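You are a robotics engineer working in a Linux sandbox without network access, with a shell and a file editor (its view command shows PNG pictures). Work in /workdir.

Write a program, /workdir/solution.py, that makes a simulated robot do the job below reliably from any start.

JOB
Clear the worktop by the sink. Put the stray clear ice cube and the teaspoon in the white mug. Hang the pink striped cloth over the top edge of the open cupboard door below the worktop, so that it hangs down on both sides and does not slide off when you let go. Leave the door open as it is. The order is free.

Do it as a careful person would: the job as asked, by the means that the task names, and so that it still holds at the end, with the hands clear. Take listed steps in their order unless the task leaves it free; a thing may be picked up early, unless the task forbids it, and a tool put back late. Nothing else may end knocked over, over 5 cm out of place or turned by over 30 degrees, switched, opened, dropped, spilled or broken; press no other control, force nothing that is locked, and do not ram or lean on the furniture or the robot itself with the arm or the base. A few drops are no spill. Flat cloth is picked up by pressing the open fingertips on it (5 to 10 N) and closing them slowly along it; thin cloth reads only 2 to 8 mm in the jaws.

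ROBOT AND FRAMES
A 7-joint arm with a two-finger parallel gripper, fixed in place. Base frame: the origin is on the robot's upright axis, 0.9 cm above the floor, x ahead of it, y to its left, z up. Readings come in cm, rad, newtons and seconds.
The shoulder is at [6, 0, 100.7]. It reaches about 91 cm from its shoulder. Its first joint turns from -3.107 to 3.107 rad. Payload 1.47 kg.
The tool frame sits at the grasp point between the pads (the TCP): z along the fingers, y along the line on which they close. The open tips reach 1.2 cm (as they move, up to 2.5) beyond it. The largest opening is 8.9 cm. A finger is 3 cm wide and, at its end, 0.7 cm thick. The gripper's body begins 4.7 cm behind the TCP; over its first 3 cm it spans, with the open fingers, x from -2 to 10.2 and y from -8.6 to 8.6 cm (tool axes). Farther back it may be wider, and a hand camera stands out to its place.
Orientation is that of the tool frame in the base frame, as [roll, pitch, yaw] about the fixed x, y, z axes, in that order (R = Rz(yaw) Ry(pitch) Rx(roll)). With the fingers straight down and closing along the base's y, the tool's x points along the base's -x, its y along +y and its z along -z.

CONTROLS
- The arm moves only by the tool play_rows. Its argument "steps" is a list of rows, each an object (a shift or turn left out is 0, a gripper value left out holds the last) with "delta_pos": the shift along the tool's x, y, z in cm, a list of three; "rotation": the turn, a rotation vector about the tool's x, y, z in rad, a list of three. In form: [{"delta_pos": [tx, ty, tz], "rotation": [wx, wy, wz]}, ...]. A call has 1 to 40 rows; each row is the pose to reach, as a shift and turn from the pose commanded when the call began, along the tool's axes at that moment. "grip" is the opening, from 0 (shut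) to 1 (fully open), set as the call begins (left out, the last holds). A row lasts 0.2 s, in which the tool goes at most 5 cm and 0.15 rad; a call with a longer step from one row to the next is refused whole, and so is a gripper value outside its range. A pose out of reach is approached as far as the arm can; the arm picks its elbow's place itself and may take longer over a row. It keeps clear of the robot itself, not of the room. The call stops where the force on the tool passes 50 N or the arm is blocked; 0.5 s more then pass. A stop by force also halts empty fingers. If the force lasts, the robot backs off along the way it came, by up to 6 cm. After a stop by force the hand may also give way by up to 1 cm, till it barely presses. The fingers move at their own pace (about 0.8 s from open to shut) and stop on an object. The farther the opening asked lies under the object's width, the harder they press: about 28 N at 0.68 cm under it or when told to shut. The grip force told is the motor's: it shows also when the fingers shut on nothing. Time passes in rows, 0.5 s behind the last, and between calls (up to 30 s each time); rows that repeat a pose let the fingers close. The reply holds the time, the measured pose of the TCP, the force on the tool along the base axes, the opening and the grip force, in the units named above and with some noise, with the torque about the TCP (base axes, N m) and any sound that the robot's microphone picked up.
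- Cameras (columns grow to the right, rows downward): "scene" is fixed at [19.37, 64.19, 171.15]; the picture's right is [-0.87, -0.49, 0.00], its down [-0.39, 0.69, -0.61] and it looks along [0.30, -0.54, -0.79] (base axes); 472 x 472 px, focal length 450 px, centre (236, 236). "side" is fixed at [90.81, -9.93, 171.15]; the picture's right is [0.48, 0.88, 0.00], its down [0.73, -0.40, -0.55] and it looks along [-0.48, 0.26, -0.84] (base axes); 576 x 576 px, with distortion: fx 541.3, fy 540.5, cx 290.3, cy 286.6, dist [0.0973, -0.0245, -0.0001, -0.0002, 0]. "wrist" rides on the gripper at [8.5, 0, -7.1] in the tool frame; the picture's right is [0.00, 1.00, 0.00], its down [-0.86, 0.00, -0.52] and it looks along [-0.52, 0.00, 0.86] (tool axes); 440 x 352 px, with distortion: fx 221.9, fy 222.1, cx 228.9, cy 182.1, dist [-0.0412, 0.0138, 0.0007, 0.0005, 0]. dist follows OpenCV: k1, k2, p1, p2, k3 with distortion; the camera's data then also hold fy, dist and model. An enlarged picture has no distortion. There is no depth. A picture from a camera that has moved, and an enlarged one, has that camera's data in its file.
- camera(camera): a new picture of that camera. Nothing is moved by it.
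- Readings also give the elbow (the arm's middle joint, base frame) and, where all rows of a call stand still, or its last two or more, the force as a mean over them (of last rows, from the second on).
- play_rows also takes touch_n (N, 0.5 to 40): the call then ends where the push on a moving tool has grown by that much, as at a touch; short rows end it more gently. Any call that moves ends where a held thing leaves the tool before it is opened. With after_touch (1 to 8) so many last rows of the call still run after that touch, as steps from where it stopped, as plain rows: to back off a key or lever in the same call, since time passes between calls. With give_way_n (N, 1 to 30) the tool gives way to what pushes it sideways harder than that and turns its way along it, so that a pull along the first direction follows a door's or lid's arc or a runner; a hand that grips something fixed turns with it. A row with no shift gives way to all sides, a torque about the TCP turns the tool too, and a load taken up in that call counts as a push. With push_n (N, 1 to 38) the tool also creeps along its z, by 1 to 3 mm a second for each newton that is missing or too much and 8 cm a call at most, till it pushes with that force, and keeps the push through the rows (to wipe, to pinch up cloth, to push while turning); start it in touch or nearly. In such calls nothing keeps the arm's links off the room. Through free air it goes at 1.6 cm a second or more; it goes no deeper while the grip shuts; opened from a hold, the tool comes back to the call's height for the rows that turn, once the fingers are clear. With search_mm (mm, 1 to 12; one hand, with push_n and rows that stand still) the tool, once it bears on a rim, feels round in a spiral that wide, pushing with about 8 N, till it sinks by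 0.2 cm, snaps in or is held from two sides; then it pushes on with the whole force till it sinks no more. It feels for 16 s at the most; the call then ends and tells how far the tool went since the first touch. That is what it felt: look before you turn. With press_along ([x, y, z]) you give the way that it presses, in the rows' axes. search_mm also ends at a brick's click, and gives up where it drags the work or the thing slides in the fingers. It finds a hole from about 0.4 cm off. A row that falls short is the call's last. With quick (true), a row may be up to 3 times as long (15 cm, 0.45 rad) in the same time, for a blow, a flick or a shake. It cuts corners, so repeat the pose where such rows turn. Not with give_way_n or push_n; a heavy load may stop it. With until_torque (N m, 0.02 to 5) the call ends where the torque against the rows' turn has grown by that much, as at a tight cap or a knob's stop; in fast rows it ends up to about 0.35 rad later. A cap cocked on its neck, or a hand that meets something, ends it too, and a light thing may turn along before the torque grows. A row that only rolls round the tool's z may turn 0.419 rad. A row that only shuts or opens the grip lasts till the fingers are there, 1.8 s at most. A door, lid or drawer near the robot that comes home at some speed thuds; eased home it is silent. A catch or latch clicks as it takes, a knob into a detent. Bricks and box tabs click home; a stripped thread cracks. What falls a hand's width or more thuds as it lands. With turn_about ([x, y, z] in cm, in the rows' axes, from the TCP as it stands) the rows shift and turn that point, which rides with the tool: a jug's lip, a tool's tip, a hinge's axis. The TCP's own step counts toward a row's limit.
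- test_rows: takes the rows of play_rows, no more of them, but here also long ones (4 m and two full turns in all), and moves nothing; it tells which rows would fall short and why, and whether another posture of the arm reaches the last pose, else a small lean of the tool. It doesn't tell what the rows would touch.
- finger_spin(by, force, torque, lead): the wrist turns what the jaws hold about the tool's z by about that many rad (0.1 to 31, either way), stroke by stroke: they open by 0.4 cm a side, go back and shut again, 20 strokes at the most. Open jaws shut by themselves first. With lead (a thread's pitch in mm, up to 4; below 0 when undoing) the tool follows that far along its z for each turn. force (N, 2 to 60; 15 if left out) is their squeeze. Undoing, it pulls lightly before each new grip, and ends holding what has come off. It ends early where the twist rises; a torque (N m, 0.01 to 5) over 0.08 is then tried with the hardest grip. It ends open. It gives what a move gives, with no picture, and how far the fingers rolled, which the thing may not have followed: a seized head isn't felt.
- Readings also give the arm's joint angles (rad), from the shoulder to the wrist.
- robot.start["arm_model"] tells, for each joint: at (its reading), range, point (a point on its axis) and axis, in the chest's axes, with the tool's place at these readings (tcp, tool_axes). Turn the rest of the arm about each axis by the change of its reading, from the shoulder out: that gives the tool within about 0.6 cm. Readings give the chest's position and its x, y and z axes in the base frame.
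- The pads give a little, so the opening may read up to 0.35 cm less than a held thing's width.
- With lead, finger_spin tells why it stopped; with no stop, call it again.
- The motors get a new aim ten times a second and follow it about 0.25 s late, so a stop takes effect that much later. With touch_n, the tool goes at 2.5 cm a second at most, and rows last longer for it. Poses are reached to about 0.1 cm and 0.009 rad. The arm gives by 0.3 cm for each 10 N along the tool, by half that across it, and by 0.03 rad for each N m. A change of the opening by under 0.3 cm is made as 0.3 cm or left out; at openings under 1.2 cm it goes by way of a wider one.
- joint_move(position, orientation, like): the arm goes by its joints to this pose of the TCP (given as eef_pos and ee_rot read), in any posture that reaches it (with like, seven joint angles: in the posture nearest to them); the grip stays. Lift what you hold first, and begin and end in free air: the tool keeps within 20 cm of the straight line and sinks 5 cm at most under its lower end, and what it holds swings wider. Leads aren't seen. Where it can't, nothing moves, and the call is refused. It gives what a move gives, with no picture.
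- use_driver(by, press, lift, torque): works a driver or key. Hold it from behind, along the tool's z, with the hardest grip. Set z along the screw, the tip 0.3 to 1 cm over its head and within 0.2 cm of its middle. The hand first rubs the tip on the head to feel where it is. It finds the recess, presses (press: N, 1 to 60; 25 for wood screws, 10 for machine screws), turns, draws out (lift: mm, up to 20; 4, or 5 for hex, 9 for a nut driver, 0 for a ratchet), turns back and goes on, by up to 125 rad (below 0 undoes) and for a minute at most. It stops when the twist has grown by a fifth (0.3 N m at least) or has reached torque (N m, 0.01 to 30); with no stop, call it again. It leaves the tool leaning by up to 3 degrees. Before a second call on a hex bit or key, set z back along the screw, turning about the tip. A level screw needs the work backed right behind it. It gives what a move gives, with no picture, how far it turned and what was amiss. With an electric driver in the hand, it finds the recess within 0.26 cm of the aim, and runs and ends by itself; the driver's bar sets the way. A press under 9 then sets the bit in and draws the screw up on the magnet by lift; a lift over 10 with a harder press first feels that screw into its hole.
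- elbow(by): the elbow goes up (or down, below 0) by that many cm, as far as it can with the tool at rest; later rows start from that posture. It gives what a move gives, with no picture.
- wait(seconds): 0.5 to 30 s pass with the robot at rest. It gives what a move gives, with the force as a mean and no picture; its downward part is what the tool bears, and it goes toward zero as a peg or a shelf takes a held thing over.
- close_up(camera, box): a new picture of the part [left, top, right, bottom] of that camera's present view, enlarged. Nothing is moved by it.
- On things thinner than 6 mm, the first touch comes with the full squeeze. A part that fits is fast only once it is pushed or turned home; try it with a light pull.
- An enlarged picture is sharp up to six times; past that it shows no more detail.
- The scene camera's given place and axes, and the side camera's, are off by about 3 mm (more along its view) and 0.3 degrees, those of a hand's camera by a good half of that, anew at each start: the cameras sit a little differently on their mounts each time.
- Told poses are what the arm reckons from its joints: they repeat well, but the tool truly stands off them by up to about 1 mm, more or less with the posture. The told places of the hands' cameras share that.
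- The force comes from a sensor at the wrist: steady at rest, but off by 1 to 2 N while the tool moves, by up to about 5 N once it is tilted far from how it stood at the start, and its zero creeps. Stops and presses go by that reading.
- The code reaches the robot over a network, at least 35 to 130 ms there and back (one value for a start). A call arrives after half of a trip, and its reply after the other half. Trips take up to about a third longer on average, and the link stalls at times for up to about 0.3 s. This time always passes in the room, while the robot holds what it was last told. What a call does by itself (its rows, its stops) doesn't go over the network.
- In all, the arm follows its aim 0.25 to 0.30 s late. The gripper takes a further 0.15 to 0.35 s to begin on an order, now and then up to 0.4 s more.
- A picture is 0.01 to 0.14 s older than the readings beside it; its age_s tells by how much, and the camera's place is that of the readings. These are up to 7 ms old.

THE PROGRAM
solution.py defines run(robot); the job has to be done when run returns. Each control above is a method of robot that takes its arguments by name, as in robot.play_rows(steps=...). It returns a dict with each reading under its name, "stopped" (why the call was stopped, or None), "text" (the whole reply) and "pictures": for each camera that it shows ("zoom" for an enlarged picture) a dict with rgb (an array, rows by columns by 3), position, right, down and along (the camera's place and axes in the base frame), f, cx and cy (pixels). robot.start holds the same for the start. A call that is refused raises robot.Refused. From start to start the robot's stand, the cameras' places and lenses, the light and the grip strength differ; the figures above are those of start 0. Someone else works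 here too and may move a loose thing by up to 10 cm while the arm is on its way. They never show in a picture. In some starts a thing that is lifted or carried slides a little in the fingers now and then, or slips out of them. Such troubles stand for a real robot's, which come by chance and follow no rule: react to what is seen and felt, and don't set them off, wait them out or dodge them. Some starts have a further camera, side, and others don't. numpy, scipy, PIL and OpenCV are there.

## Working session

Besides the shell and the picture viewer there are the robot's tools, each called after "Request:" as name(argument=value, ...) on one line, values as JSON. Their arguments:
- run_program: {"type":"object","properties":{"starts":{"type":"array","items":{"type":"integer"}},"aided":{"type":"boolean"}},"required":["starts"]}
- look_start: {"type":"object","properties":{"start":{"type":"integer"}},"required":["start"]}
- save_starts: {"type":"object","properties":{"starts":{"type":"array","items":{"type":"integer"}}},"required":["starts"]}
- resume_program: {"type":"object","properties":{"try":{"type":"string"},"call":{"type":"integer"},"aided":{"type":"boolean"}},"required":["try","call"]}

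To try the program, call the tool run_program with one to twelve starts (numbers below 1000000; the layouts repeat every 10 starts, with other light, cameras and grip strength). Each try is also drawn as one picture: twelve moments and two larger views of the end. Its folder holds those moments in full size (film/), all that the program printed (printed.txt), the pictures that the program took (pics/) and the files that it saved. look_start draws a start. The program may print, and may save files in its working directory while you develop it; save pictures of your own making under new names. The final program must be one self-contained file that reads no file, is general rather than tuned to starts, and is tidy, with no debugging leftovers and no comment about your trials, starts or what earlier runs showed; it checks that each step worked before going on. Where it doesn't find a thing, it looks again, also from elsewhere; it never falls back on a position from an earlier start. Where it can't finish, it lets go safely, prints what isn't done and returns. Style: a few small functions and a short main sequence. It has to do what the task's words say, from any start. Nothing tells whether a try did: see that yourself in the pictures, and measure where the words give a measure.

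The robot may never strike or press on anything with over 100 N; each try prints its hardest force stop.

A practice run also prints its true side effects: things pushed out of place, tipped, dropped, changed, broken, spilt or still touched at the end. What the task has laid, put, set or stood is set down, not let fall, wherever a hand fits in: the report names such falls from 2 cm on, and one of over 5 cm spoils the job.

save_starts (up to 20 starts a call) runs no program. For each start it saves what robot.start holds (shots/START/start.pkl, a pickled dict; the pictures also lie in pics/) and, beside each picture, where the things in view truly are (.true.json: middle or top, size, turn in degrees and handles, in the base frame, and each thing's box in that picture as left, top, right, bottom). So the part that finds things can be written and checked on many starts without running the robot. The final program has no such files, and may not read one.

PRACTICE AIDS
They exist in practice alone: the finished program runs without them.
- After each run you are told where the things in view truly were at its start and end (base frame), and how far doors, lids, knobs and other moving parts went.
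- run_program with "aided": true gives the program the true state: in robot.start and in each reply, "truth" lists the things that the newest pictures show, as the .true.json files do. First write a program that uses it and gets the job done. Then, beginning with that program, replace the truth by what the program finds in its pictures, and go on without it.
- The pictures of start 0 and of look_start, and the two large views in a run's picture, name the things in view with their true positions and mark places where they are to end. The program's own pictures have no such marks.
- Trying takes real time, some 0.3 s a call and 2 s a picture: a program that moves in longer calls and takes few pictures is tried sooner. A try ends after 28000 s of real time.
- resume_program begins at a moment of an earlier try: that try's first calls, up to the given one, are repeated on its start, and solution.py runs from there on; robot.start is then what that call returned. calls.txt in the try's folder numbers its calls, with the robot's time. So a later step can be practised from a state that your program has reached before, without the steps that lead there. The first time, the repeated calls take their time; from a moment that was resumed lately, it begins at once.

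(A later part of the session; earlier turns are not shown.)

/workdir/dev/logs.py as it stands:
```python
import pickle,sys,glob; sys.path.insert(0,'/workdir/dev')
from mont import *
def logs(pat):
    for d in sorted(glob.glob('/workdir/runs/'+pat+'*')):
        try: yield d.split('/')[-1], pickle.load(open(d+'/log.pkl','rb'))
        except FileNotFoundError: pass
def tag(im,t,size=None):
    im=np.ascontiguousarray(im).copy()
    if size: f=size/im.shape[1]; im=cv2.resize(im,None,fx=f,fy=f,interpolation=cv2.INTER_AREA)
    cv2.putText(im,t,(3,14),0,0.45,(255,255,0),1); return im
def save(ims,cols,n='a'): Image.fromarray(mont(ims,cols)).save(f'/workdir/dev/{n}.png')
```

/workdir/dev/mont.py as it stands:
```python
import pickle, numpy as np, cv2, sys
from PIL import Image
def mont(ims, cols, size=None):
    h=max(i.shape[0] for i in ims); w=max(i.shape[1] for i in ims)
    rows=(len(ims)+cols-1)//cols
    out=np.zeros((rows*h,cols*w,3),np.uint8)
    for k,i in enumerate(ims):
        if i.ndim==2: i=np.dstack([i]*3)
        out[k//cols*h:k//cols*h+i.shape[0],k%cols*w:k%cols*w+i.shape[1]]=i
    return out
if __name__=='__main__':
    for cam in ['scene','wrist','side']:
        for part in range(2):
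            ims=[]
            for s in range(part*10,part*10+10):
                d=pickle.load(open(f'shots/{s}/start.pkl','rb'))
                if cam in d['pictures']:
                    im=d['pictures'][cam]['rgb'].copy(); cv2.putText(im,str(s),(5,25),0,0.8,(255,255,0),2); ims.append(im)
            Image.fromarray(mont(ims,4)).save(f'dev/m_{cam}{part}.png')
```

View /workdir/dev/a.png

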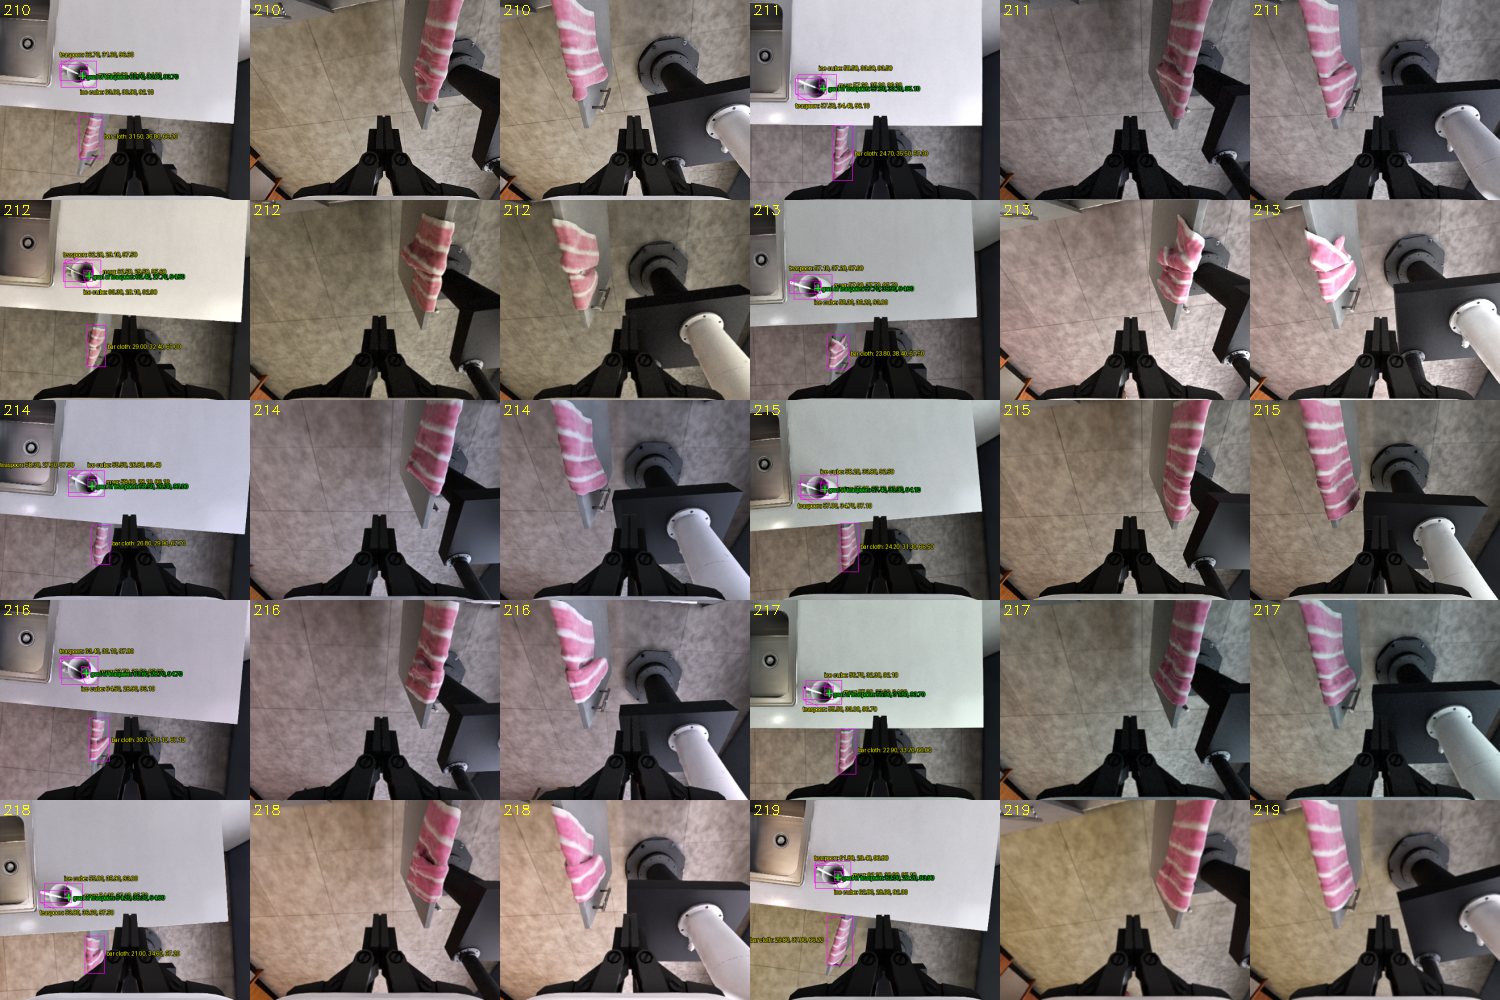

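Request:
run_program(starts=[48310,7731,902452,15873,330964,64125,781206,25597,519848,99369,440172,863015], aided=false)

```text
start 48310: the program ran to its end; ended at 175 s after 94 calls; force stops 0; side effects: none; picture: runs/021_start48310/film.png
truly, at the start (base frame, cm): ice cube middle [71.4, 14.1, 91.4], turned -4.0 degrees; mug middle [62.7, 32.6, 94.9], turned 86.0 degrees; teaspoon middle [59.4, 15.0, 90.8], turned -4.0 degrees; bar cloth middle [72.5, -10.1, 90.2], its own corners [[58.2, 6.9, 90.4], [55.7, -23.3, 90.3], [85.9, -26.4, 90.3], [88.4, 3.8, 90.2]], 100% lying open
truly, at the end (base frame, cm): ice cube middle [63.5, 31.0, 92.1], turned 30.0 degrees; mug middle [62.7, 32.5, 94.9], turned 86.0 degrees; teaspoon middle [62.4, 31.9, 96.7], turned -120.0 degrees; bar cloth middle [29.8, 37.4, 66.4], its own corners [[46.0, 35.3, 61.6], [18.7, 41.4, 59.9], [22.7, 37.5, 57.5], [36.7, 34.0, 56.3]], 18% lying open
truly, parts that move: top sink unit drawer slides from 0 (shut) to 475 (open) mm: 0 at the start, 0 to 0 on the way, 0 at the end; second sink unit drawer slides from 0 (shut) to 475 (open) mm: 0 at the start, 0 to 0 on the way, 0 at the end; right sink unit sink cupboard door turns from 0 (shut) to 94 (open) degrees: 80.5 at the start, 80.5 to 80.5 on the way, 80.5 at the end
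All three steps are done.

start 7731: the program ran to its end; ended at 183 s after 94 calls; force stops 0; side effects: none; picture: runs/021_start7731/film.png
truly, at the start (base frame, cm): ice cube middle [67.4, 17.3, 92.8], turned -1.0 degrees; mug middle [57.6, 35.2, 96.3], turned 89.0 degrees; teaspoon middle [55.4, 17.4, 92.3], turned -1.0 degrees; bar cloth middle [70.1, -6.8, 91.6], its own corners [[54.7, 9.2, 91.8], [54.2, -21.1, 91.7], [84.5, -22.2, 91.7], [85.1, 8.1, 91.6]], 100% lying open
truly, at the end (base frame, cm): ice cube middle [58.3, 33.8, 93.5], turned 33.0 degrees; mug middle [57.5, 35.1, 96.3], turned 89.0 degrees; teaspoon middle [57.5, 34.4, 98.0], turned -125.0 degrees; bar cloth middle [24.2, 35.5, 67.3], its own corners [[39.8, 35.5, 59.0], [10.2, 37.7, 58.9], [9.5, 35.1, 61.0], [39.1, 32.5, 60.8]], 16% lying open
truly, parts that move: top sink unit drawer slides from 0 (shut) to 475 (open) mm: 0 at the start, 0 to 0 on the way, 0 at the end; second sink unit drawer slides from 0 (shut) to 475 (open) mm: 0 at the start, 0 to 0 on the way, 0 at the end; right sink unit sink cupboard door turns from 0 (shut) to 94 (open) degrees: 86.6 at the start, 86.6 to 86.6 on the way, 86.6 at the end
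All three steps are done.

start 902452: the program ran to its end; ended at 175 s after 94 calls; force stops 0; side effects: none; picture: runs/021_start902452/film.png
truly, at the start (base frame, cm): ice cube middle [71.5, 11.3, 92.2], turned -4.0 degrees; mug middle [62.6, 29.6, 95.6], turned 86.0 degrees; teaspoon middle [59.5, 12.0, 91.6], turned -4.0 degrees; bar cloth middle [72.9, -13.0, 91.0], its own corners [[58.4, 3.8, 91.1], [56.2, -26.4, 91.0], [86.5, -29.1, 91.0], [88.6, 1.1, 91.0]], 100% lying open
truly, at the end (base frame, cm): ice cube middle [63.0, 28.4, 92.9], turned 28.0 degrees; mug middle [62.4, 29.7, 95.6], turned 87.0 degrees; teaspoon middle [62.3, 29.1, 97.4], turned -129.0 degrees; bar cloth middle [30.2, 31.9, 67.3], its own corners [[45.0, 31.1, 62.2], [19.3, 35.6, 66.3], [24.8, 31.3, 56.5], [38.1, 29.4, 56.6]], 15% lying open
truly, parts that move: top sink unit drawer slides from 0 (shut) to 475 (open) mm: 0 at the start, 0 to 0 on the way, 0 at the end; second sink unit drawer slides from 0 (shut) to 475 (open) mm: 0 at the start, 0 to 0 on the way, 0 at the end; right sink unit sink cupboard door turns from 0 (shut) to 94 (open) degrees: 85.1 at the start, 85.1 to 85.1 on the way, 85.1 at the end
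All three steps are done.

start 15873: the program ran to its end; ended at 186 s after 94 calls; force stops 0; side effects: none; picture: runs/021_start15873/film.png
truly, at the start (base frame, cm): ice cube middle [68.5, 20.6, 92.3], turned 3.0 degrees; mug middle [57.7, 37.9, 95.7], turned 93.0 degrees; teaspoon middle [56.5, 20.1, 91.7], turned 3.0 degrees; bar cloth middle [72.5, -3.3, 91.1], its own corners [[56.2, 11.8, 91.2], [57.4, -18.5, 91.1], [87.8, -17.9, 91.2], [86.6, 12.4, 91.1]], 100% lying open
truly, at the end (base frame, cm): ice cube middle [58.2, 36.4, 93.0], turned 35.0 degrees; mug middle [57.4, 37.7, 95.7], turned 93.0 degrees; teaspoon middle [57.2, 37.2, 97.6], turned -118.0 degrees; bar cloth middle [24.3, 38.7, 67.0], its own corners [[40.1, 37.9, 59.2], [12.4, 41.3, 57.9], [15.2, 38.6, 61.3], [37.5, 34.5, 59.4]], 24% lying open
truly, parts that move: top sink unit drawer slides from 0 (shut) to 475 (open) mm: 0 at the start, 0 to 0 on the way, 0 at the end; second sink unit drawer slides from 0 (shut) to 475 (open) mm: 0 at the start, 0 to 0 on the way, 0 at the end; right sink unit sink cupboard door turns from 0 (shut) to 94 (open) degrees: 81.2 at the start, 81.2 to 81.2 on the way, 81.2 at the end
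All three steps are done.

start 330964: the program ran to its end; ended at 184 s after 94 calls; force stops 0; side effects: none; picture: runs/021_start330964/film.png
truly, at the start (base frame, cm): ice cube middle [67.1, 9.7, 92.7], turned -5.0 degrees; mug middle [58.6, 28.3, 96.1], turned 85.0 degrees; teaspoon middle [55.2, 10.7, 92.1], turned -5.0 degrees; bar cloth middle [68.0, -14.6, 91.4], its own corners [[53.8, 2.5, 91.6], [51.1, -27.6, 91.5], [81.3, -30.9, 91.5], [84.0, -0.8, 91.4]], 100% lying open
truly, at the end (base frame, cm): ice cube middle [58.2, 27.5, 93.4], turned 1.0 degrees; mug middle [58.5, 28.3, 96.1], turned 86.0 degrees; teaspoon middle [59.3, 27.2, 97.8], turned -117.0 degrees; bar cloth middle [25.7, 29.5, 67.3], its own corners [[40.5, 29.6, 61.7], [18.6, 31.3, 59.9], [22.3, 28.8, 59.5], [35.3, 27.4, 57.7]], 16% lying open
truly, parts that move: right sink unit sink cupboard door turns from 0 (shut) to 94 (open) degrees: 90 at the start, 90 to 90 on the way, 90 at the end
All three steps are done.

start 64125: the program ran to its end; ended at 185 s after 94 calls; force stops 0; side effects: none; picture: runs/021_start64125/film.png
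truly, at the start (base frame, cm): ice cube middle [68.9, 18.3, 91.8], turned 5.0 degrees; mug middle [57.4, 35.1, 95.3], turned 95.0 degrees; teaspoon middle [57.0, 17.2, 91.2], turned 5.0 degrees; bar cloth middle [73.9, -5.5, 90.6], its own corners [[57.1, 9.0, 90.8], [59.5, -21.2, 90.7], [89.8, -19.3, 90.7], [87.4, 10.8, 90.6]], 100% lying open
truly, at the end (base frame, cm): ice cube middle [58.5, 33.6, 92.5], turned 33.0 degrees; mug middle [57.4, 34.9, 95.3], turned 96.0 degrees; teaspoon middle [57.5, 34.4, 97.1], turned -121.0 degrees; bar cloth middle [25.7, 32.3, 66.4], its own corners [[33.5, 33.7, 53.8], [9.9, 32.1, 59.1], [14.9, 29.4, 59.2], [31.1, 30.8, 64.3]], 22% lying open
truly, parts that move: right sink unit sink cupboard door turns from 0 (shut) to 94 (open) degrees: 87.6 at the start, 87.6 to 87.6 on the way, 87.6 at the end
All three steps are done.

start 781206: the program ran to its end; ended at 189 s after 94 calls; force stops 0; side effects: none; picture: runs/021_start781206/film.png
truly, at the start (base frame, cm): ice cube middle [72.1, 12.0, 92.4], turned -5.0 degrees; mug middle [63.8, 30.7, 95.9], turned 85.0 degrees; teaspoon middle [60.1, 13.1, 91.9], turned -5.0 degrees; bar cloth middle [72.8, -12.2, 91.2], its own corners [[58.7, 5.0, 91.4], [55.8, -25.1, 91.3], [85.9, -28.7, 91.3], [88.9, 1.4, 91.2]], 100% lying open
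truly, at the end (base frame, cm): ice cube middle [64.1, 29.1, 93.1], turned 28.0 degrees; mug middle [63.4, 30.5, 95.9], turned 87.0 degrees; teaspoon middle [63.0, 30.2, 97.7], turned -123.0 degrees; bar cloth middle [28.6, 31.2, 68.1], its own corners [[43.1, 30.7, 73.9], [18.3, 33.0, 60.4], [17.8, 30.9, 58.6], [28.9, 26.6, 57.4]], 22% lying open
truly, parts that move: right sink unit sink cupboard door turns from 0 (shut) to 94 (open) degrees: 92.3 at the start, 92.3 to 92.3 on the way, 92.3 at the end
All three steps are done.

start 25597: the program ran to its end; ended at 184 s after 94 calls; force stops 0; side effects: none; picture: runs/021_start25597/film.png
truly, at the start (base frame, cm): ice cube middle [65.9, 15.9, 91.4], turned 0.0 degrees; mug middle [55.9, 33.7, 94.9], turned 90.0 degrees; teaspoon middle [53.9, 15.9, 90.9], turned 0.0 degrees; bar cloth middle [68.9, -8.2, 90.2], its own corners [[53.3, 7.6, 90.4], [53.2, -22.6, 90.3], [83.6, -23.4, 90.3], [83.7, 6.9, 90.2]], 100% lying open
truly, at the end (base frame, cm): ice cube middle [56.5, 32.2, 92.1], turned 34.0 degrees; mug middle [55.7, 33.5, 94.9], turned 91.0 degrees; teaspoon middle [55.3, 33.1, 96.7], turned -115.0 degrees; bar cloth middle [22.6, 33.2, 66.0], its own corners [[38.6, 33.7, 58.4], [10.0, 35.2, 57.2], [13.9, 32.5, 60.4], [36.0, 30.8, 58.5]], 19% lying open
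truly, parts that move: top sink unit drawer slides from 0 (shut) to 475 (open) mm: 0 at the start, 0 to 0 on the way, 0 at the end; second sink unit drawer slides from 0 (shut) to 475 (open) mm: 0 at the start, 0 to 0 on the way, 0 at the end; right sink unit sink cupboard door turns from 0 (shut) to 94 (open) degrees: 87.5 at the start, 87.5 to 87.5 on the way, 87.5 at the end
All three steps are done.

start 519848: the program ran to its end; ended at 192 s after 94 calls; force stops 0; side effects: none; picture: runs/021_start519848/film.png
truly, at the start (base frame, cm): ice cube middle [65.3, 20.1, 92.3], turned 4.0 degrees; mug middle [54.1, 37.2, 95.7], turned 94.0 degrees; teaspoon middle [53.3, 19.3, 91.7], turned 4.0 degrees; bar cloth middle [69.8, -3.7, 91.0], its own corners [[53.2, 11.0, 91.2], [55.0, -19.2, 91.1], [85.4, -17.9, 91.1], [83.6, 12.3, 91.0]], 100% lying open
truly, at the end (base frame, cm): ice cube middle [55.0, 36.0, 93.0], turned 37.0 degrees; mug middle [54.0, 37.1, 95.7], turned 95.0 degrees; teaspoon middle [53.6, 36.9, 97.7], turned -111.0 degrees; bar cloth middle [21.1, 34.4, 67.4], its own corners [[37.1, 36.1, 61.4], [6.9, 35.3, 61.0], [13.6, 33.2, 58.6], [27.1, 31.2, 58.9]], 20% lying open
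truly, parts that move: top sink unit drawer slides from 0 (shut) to 475 (open) mm: 0 at the start, 0 to 0 on the way, 0 at the end; second sink unit drawer slides from 0 (shut) to 475 (open) mm: 0 at the start, 0 to 0 on the way, 0 at the end; right sink unit sink cupboard door turns from 0 (shut) to 94 (open) degrees: 87.7 at the start, 87.7 to 87.7 on the way, 87.7 at the end
All three steps are done.

start 99369: the program ran to its end; ended at 190 s after 94 calls; force stops 0; side effects: none; picture: runs/021_start99369/film.png
truly, at the start (base frame, cm): ice cube middle [70.0, 11.4, 91.6], turned -7.0 degrees; mug middle [62.2, 30.2, 95.1], turned 83.0 degrees; teaspoon middle [58.1, 12.8, 91.0], turned -7.0 degrees; bar cloth middle [69.9, -12.9, 90.4], its own corners [[56.4, 4.7, 90.6], [52.5, -25.3, 90.4], [82.6, -29.8, 90.5], [86.5, 0.2, 90.4]], 100% lying open
truly, at the end (base frame, cm): ice cube middle [62.7, 28.9, 92.3], turned 27.0 degrees; mug middle [62.0, 30.2, 95.1], turned 83.0 degrees; teaspoon middle [61.5, 29.7, 96.9], turned -122.0 degrees; bar cloth middle [30.1, 36.9, 66.1], its own corners [[45.3, 33.3, 57.7], [19.8, 42.8, 56.0], [16.1, 39.8, 61.4], [42.6, 30.9, 59.7]], 20% lying open
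truly, parts that move: top sink unit drawer slides from 0 (shut) to 475 (open) mm: 0 at the start, 0 to 0 on the way, 0 at the end; second sink unit drawer slides from 0 (shut) to 475 (open) mm: 0 at the start, 0 to 0 on the way, 0 at the end; right sink unit sink cupboard door turns from 0 (shut) to 94 (open) degrees: 79.9 at the start, 79.9 to 79.9 on the way, 79.9 at the end
All three steps are done.

start 440172: the program ran to its end; ended at 191 s after 94 calls; force stops 0; side effects: none; picture: runs/021_start440172/film.png
truly, at the start (base frame, cm): ice cube middle [71.5, 11.3, 92.2], turned -4.0 degrees; mug middle [62.6, 29.6, 95.6], turned 86.0 degrees; teaspoon middle [59.5, 12.0, 91.6], turned -4.0 degrees; bar cloth middle [72.9, -13.0, 91.0], its own corners [[58.4, 3.8, 91.1], [56.2, -26.4, 91.0], [86.5, -29.1, 91.0], [88.6, 1.1, 91.0]], 100% lying open
truly, at the end (base frame, cm): ice cube middle [63.0, 28.3, 92.9], turned 26.0 degrees; mug middle [62.3, 29.6, 95.6], turned 86.0 degrees; teaspoon middle [62.3, 29.2, 97.5], turned -133.0 degrees; bar cloth middle [29.6, 32.0, 66.9], its own corners [[44.9, 31.8, 62.3], [15.4, 35.5, 64.1], [22.9, 30.2, 55.8], [37.9, 29.8, 56.5]], 16% lying open
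truly, parts that move: top sink unit drawer slides from 0 (shut) to 475 (open) mm: 0 at the start, 0 to 0 on the way, 0 at the end; second sink unit drawer slides from 0 (shut) to 475 (open) mm: 0 at the start, 0 to 0 on the way, 0 at the end; right sink unit sink cupboard door turns from 0 (shut) to 94 (open) degrees: 85.1 at the start, 85.1 to 85.1 on the way, 85.1 at the end
All three steps are done.

start 863015: the program ran to its end; ended at 179 s after 94 calls; force stops 0; side effects: none; picture: runs/021_start863015/film.png
truly, at the start (base frame, cm): ice cube middle [68.9, 18.3, 91.8], turned 5.0 degrees; mug middle [57.4, 35.1, 95.3], turned 95.0 degrees; teaspoon middle [57.0, 17.2, 91.2], turned 5.0 degrees; bar cloth middle [73.9, -5.5, 90.6], its own corners [[57.1, 9.0, 90.8], [59.5, -21.2, 90.7], [89.8, -19.3, 90.7], [87.4, 10.8, 90.6]], 100% lying open
truly, at the end (base frame, cm): ice cube middle [58.6, 33.7, 92.5], turned 13.0 degrees; mug middle [57.4, 35.0, 95.3], turned 95.0 degrees; teaspoon middle [57.8, 34.3, 97.0], turned -139.0 degrees; bar cloth middle [25.0, 31.6, 66.9], its own corners [[40.1, 34.0, 59.8], [10.3, 32.3, 63.8], [22.9, 29.4, 57.4], [35.0, 30.2, 58.0]], 17% lying open
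truly, parts that move: right sink unit sink cupboard door turns from 0 (shut) to 94 (open) degrees: 87.6 at the start, 87.6 to 87.6 on the way, 87.6 at the end
All three steps are done.
```

```bash
cd /workdir; md5sum solution.py runs/021_start863015/solution.py; cd dev; python3 -c "
from logs import *
ims=[]
for d in sorted(glob.glob('/workdir/runs/021_*')):
    Z=sorted(glob.glob(d+'/pics/*zoom*.png'))[-1:]
    P=sorted(glob.glob(d+'/pics/*wrist.png'))[-2:]
    row=[np.array(Image.open(p).convert('RGB')) for p in Z+P]
    ims+=[tag(cv2.resize(i,(250,200),interpolation=cv2.INTER_AREA),d.split('start')[-1]) for i in row]
print(len(ims)); save(ims,6)
"
```

```text
c62e81363e362f17acef9d0970dd69aa  solution.py
c62e81363e362f17acef9d0970dd69aa  runs/021_start863015/solution.py
36
```

View /workdir/dev/a.png

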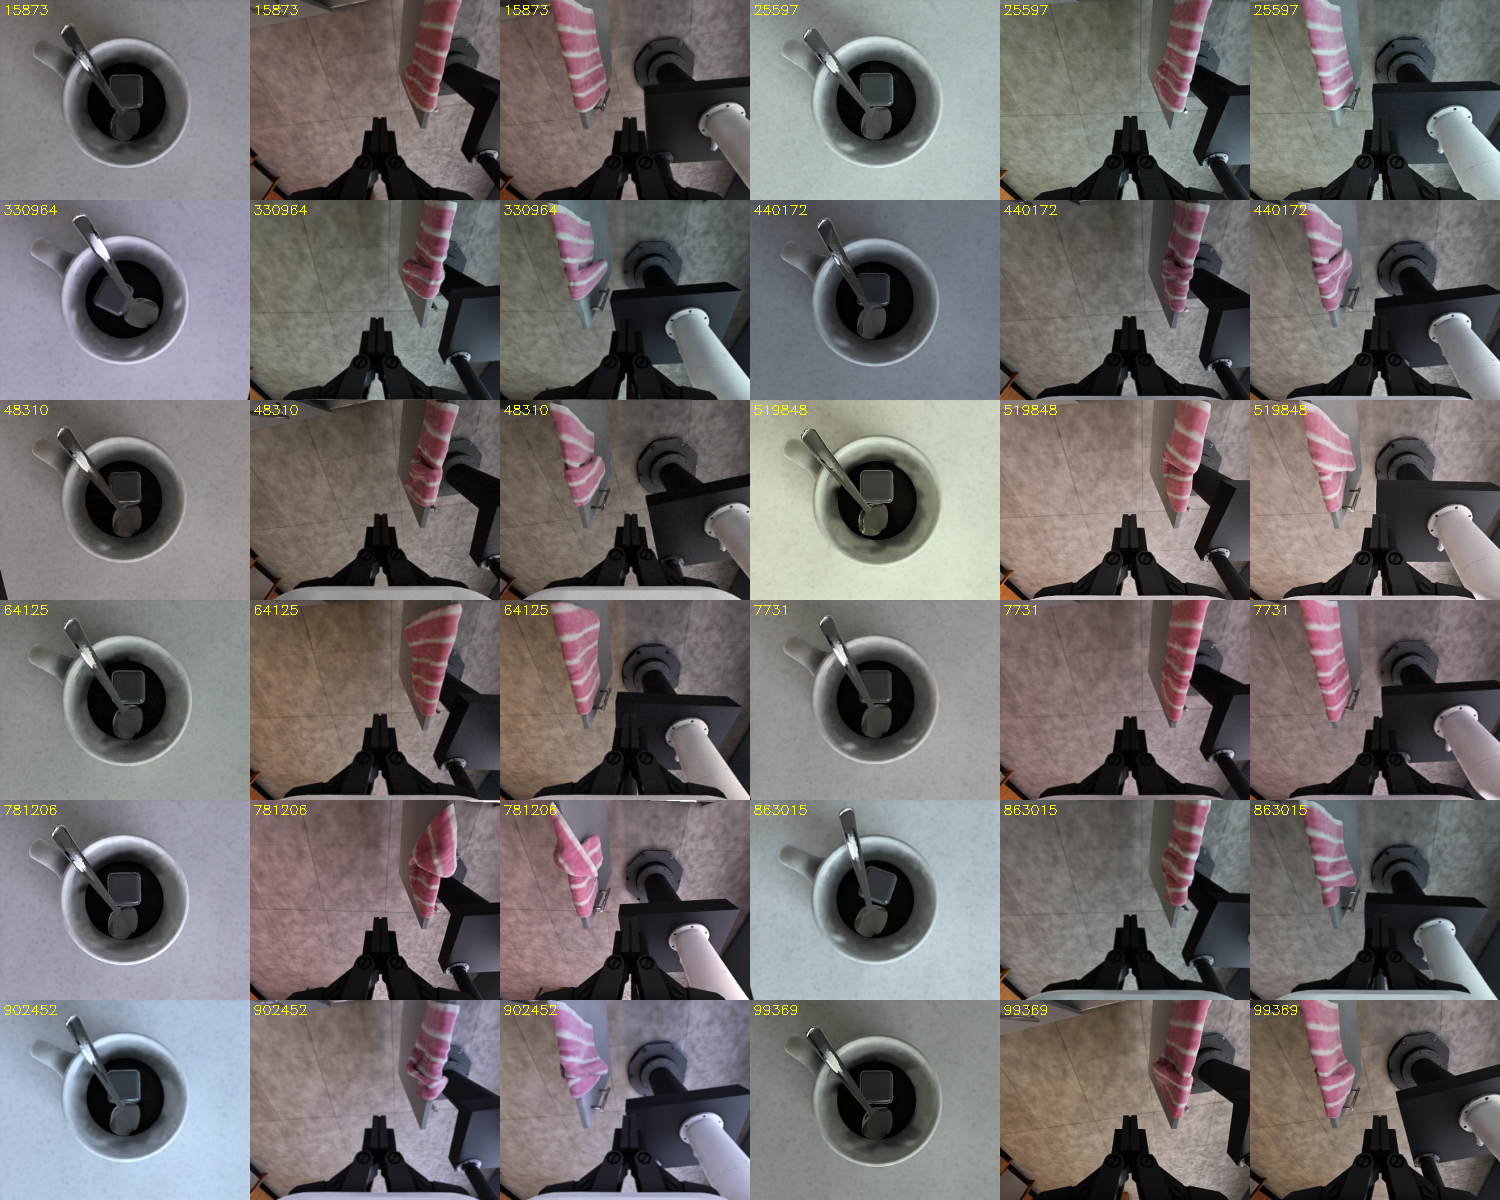

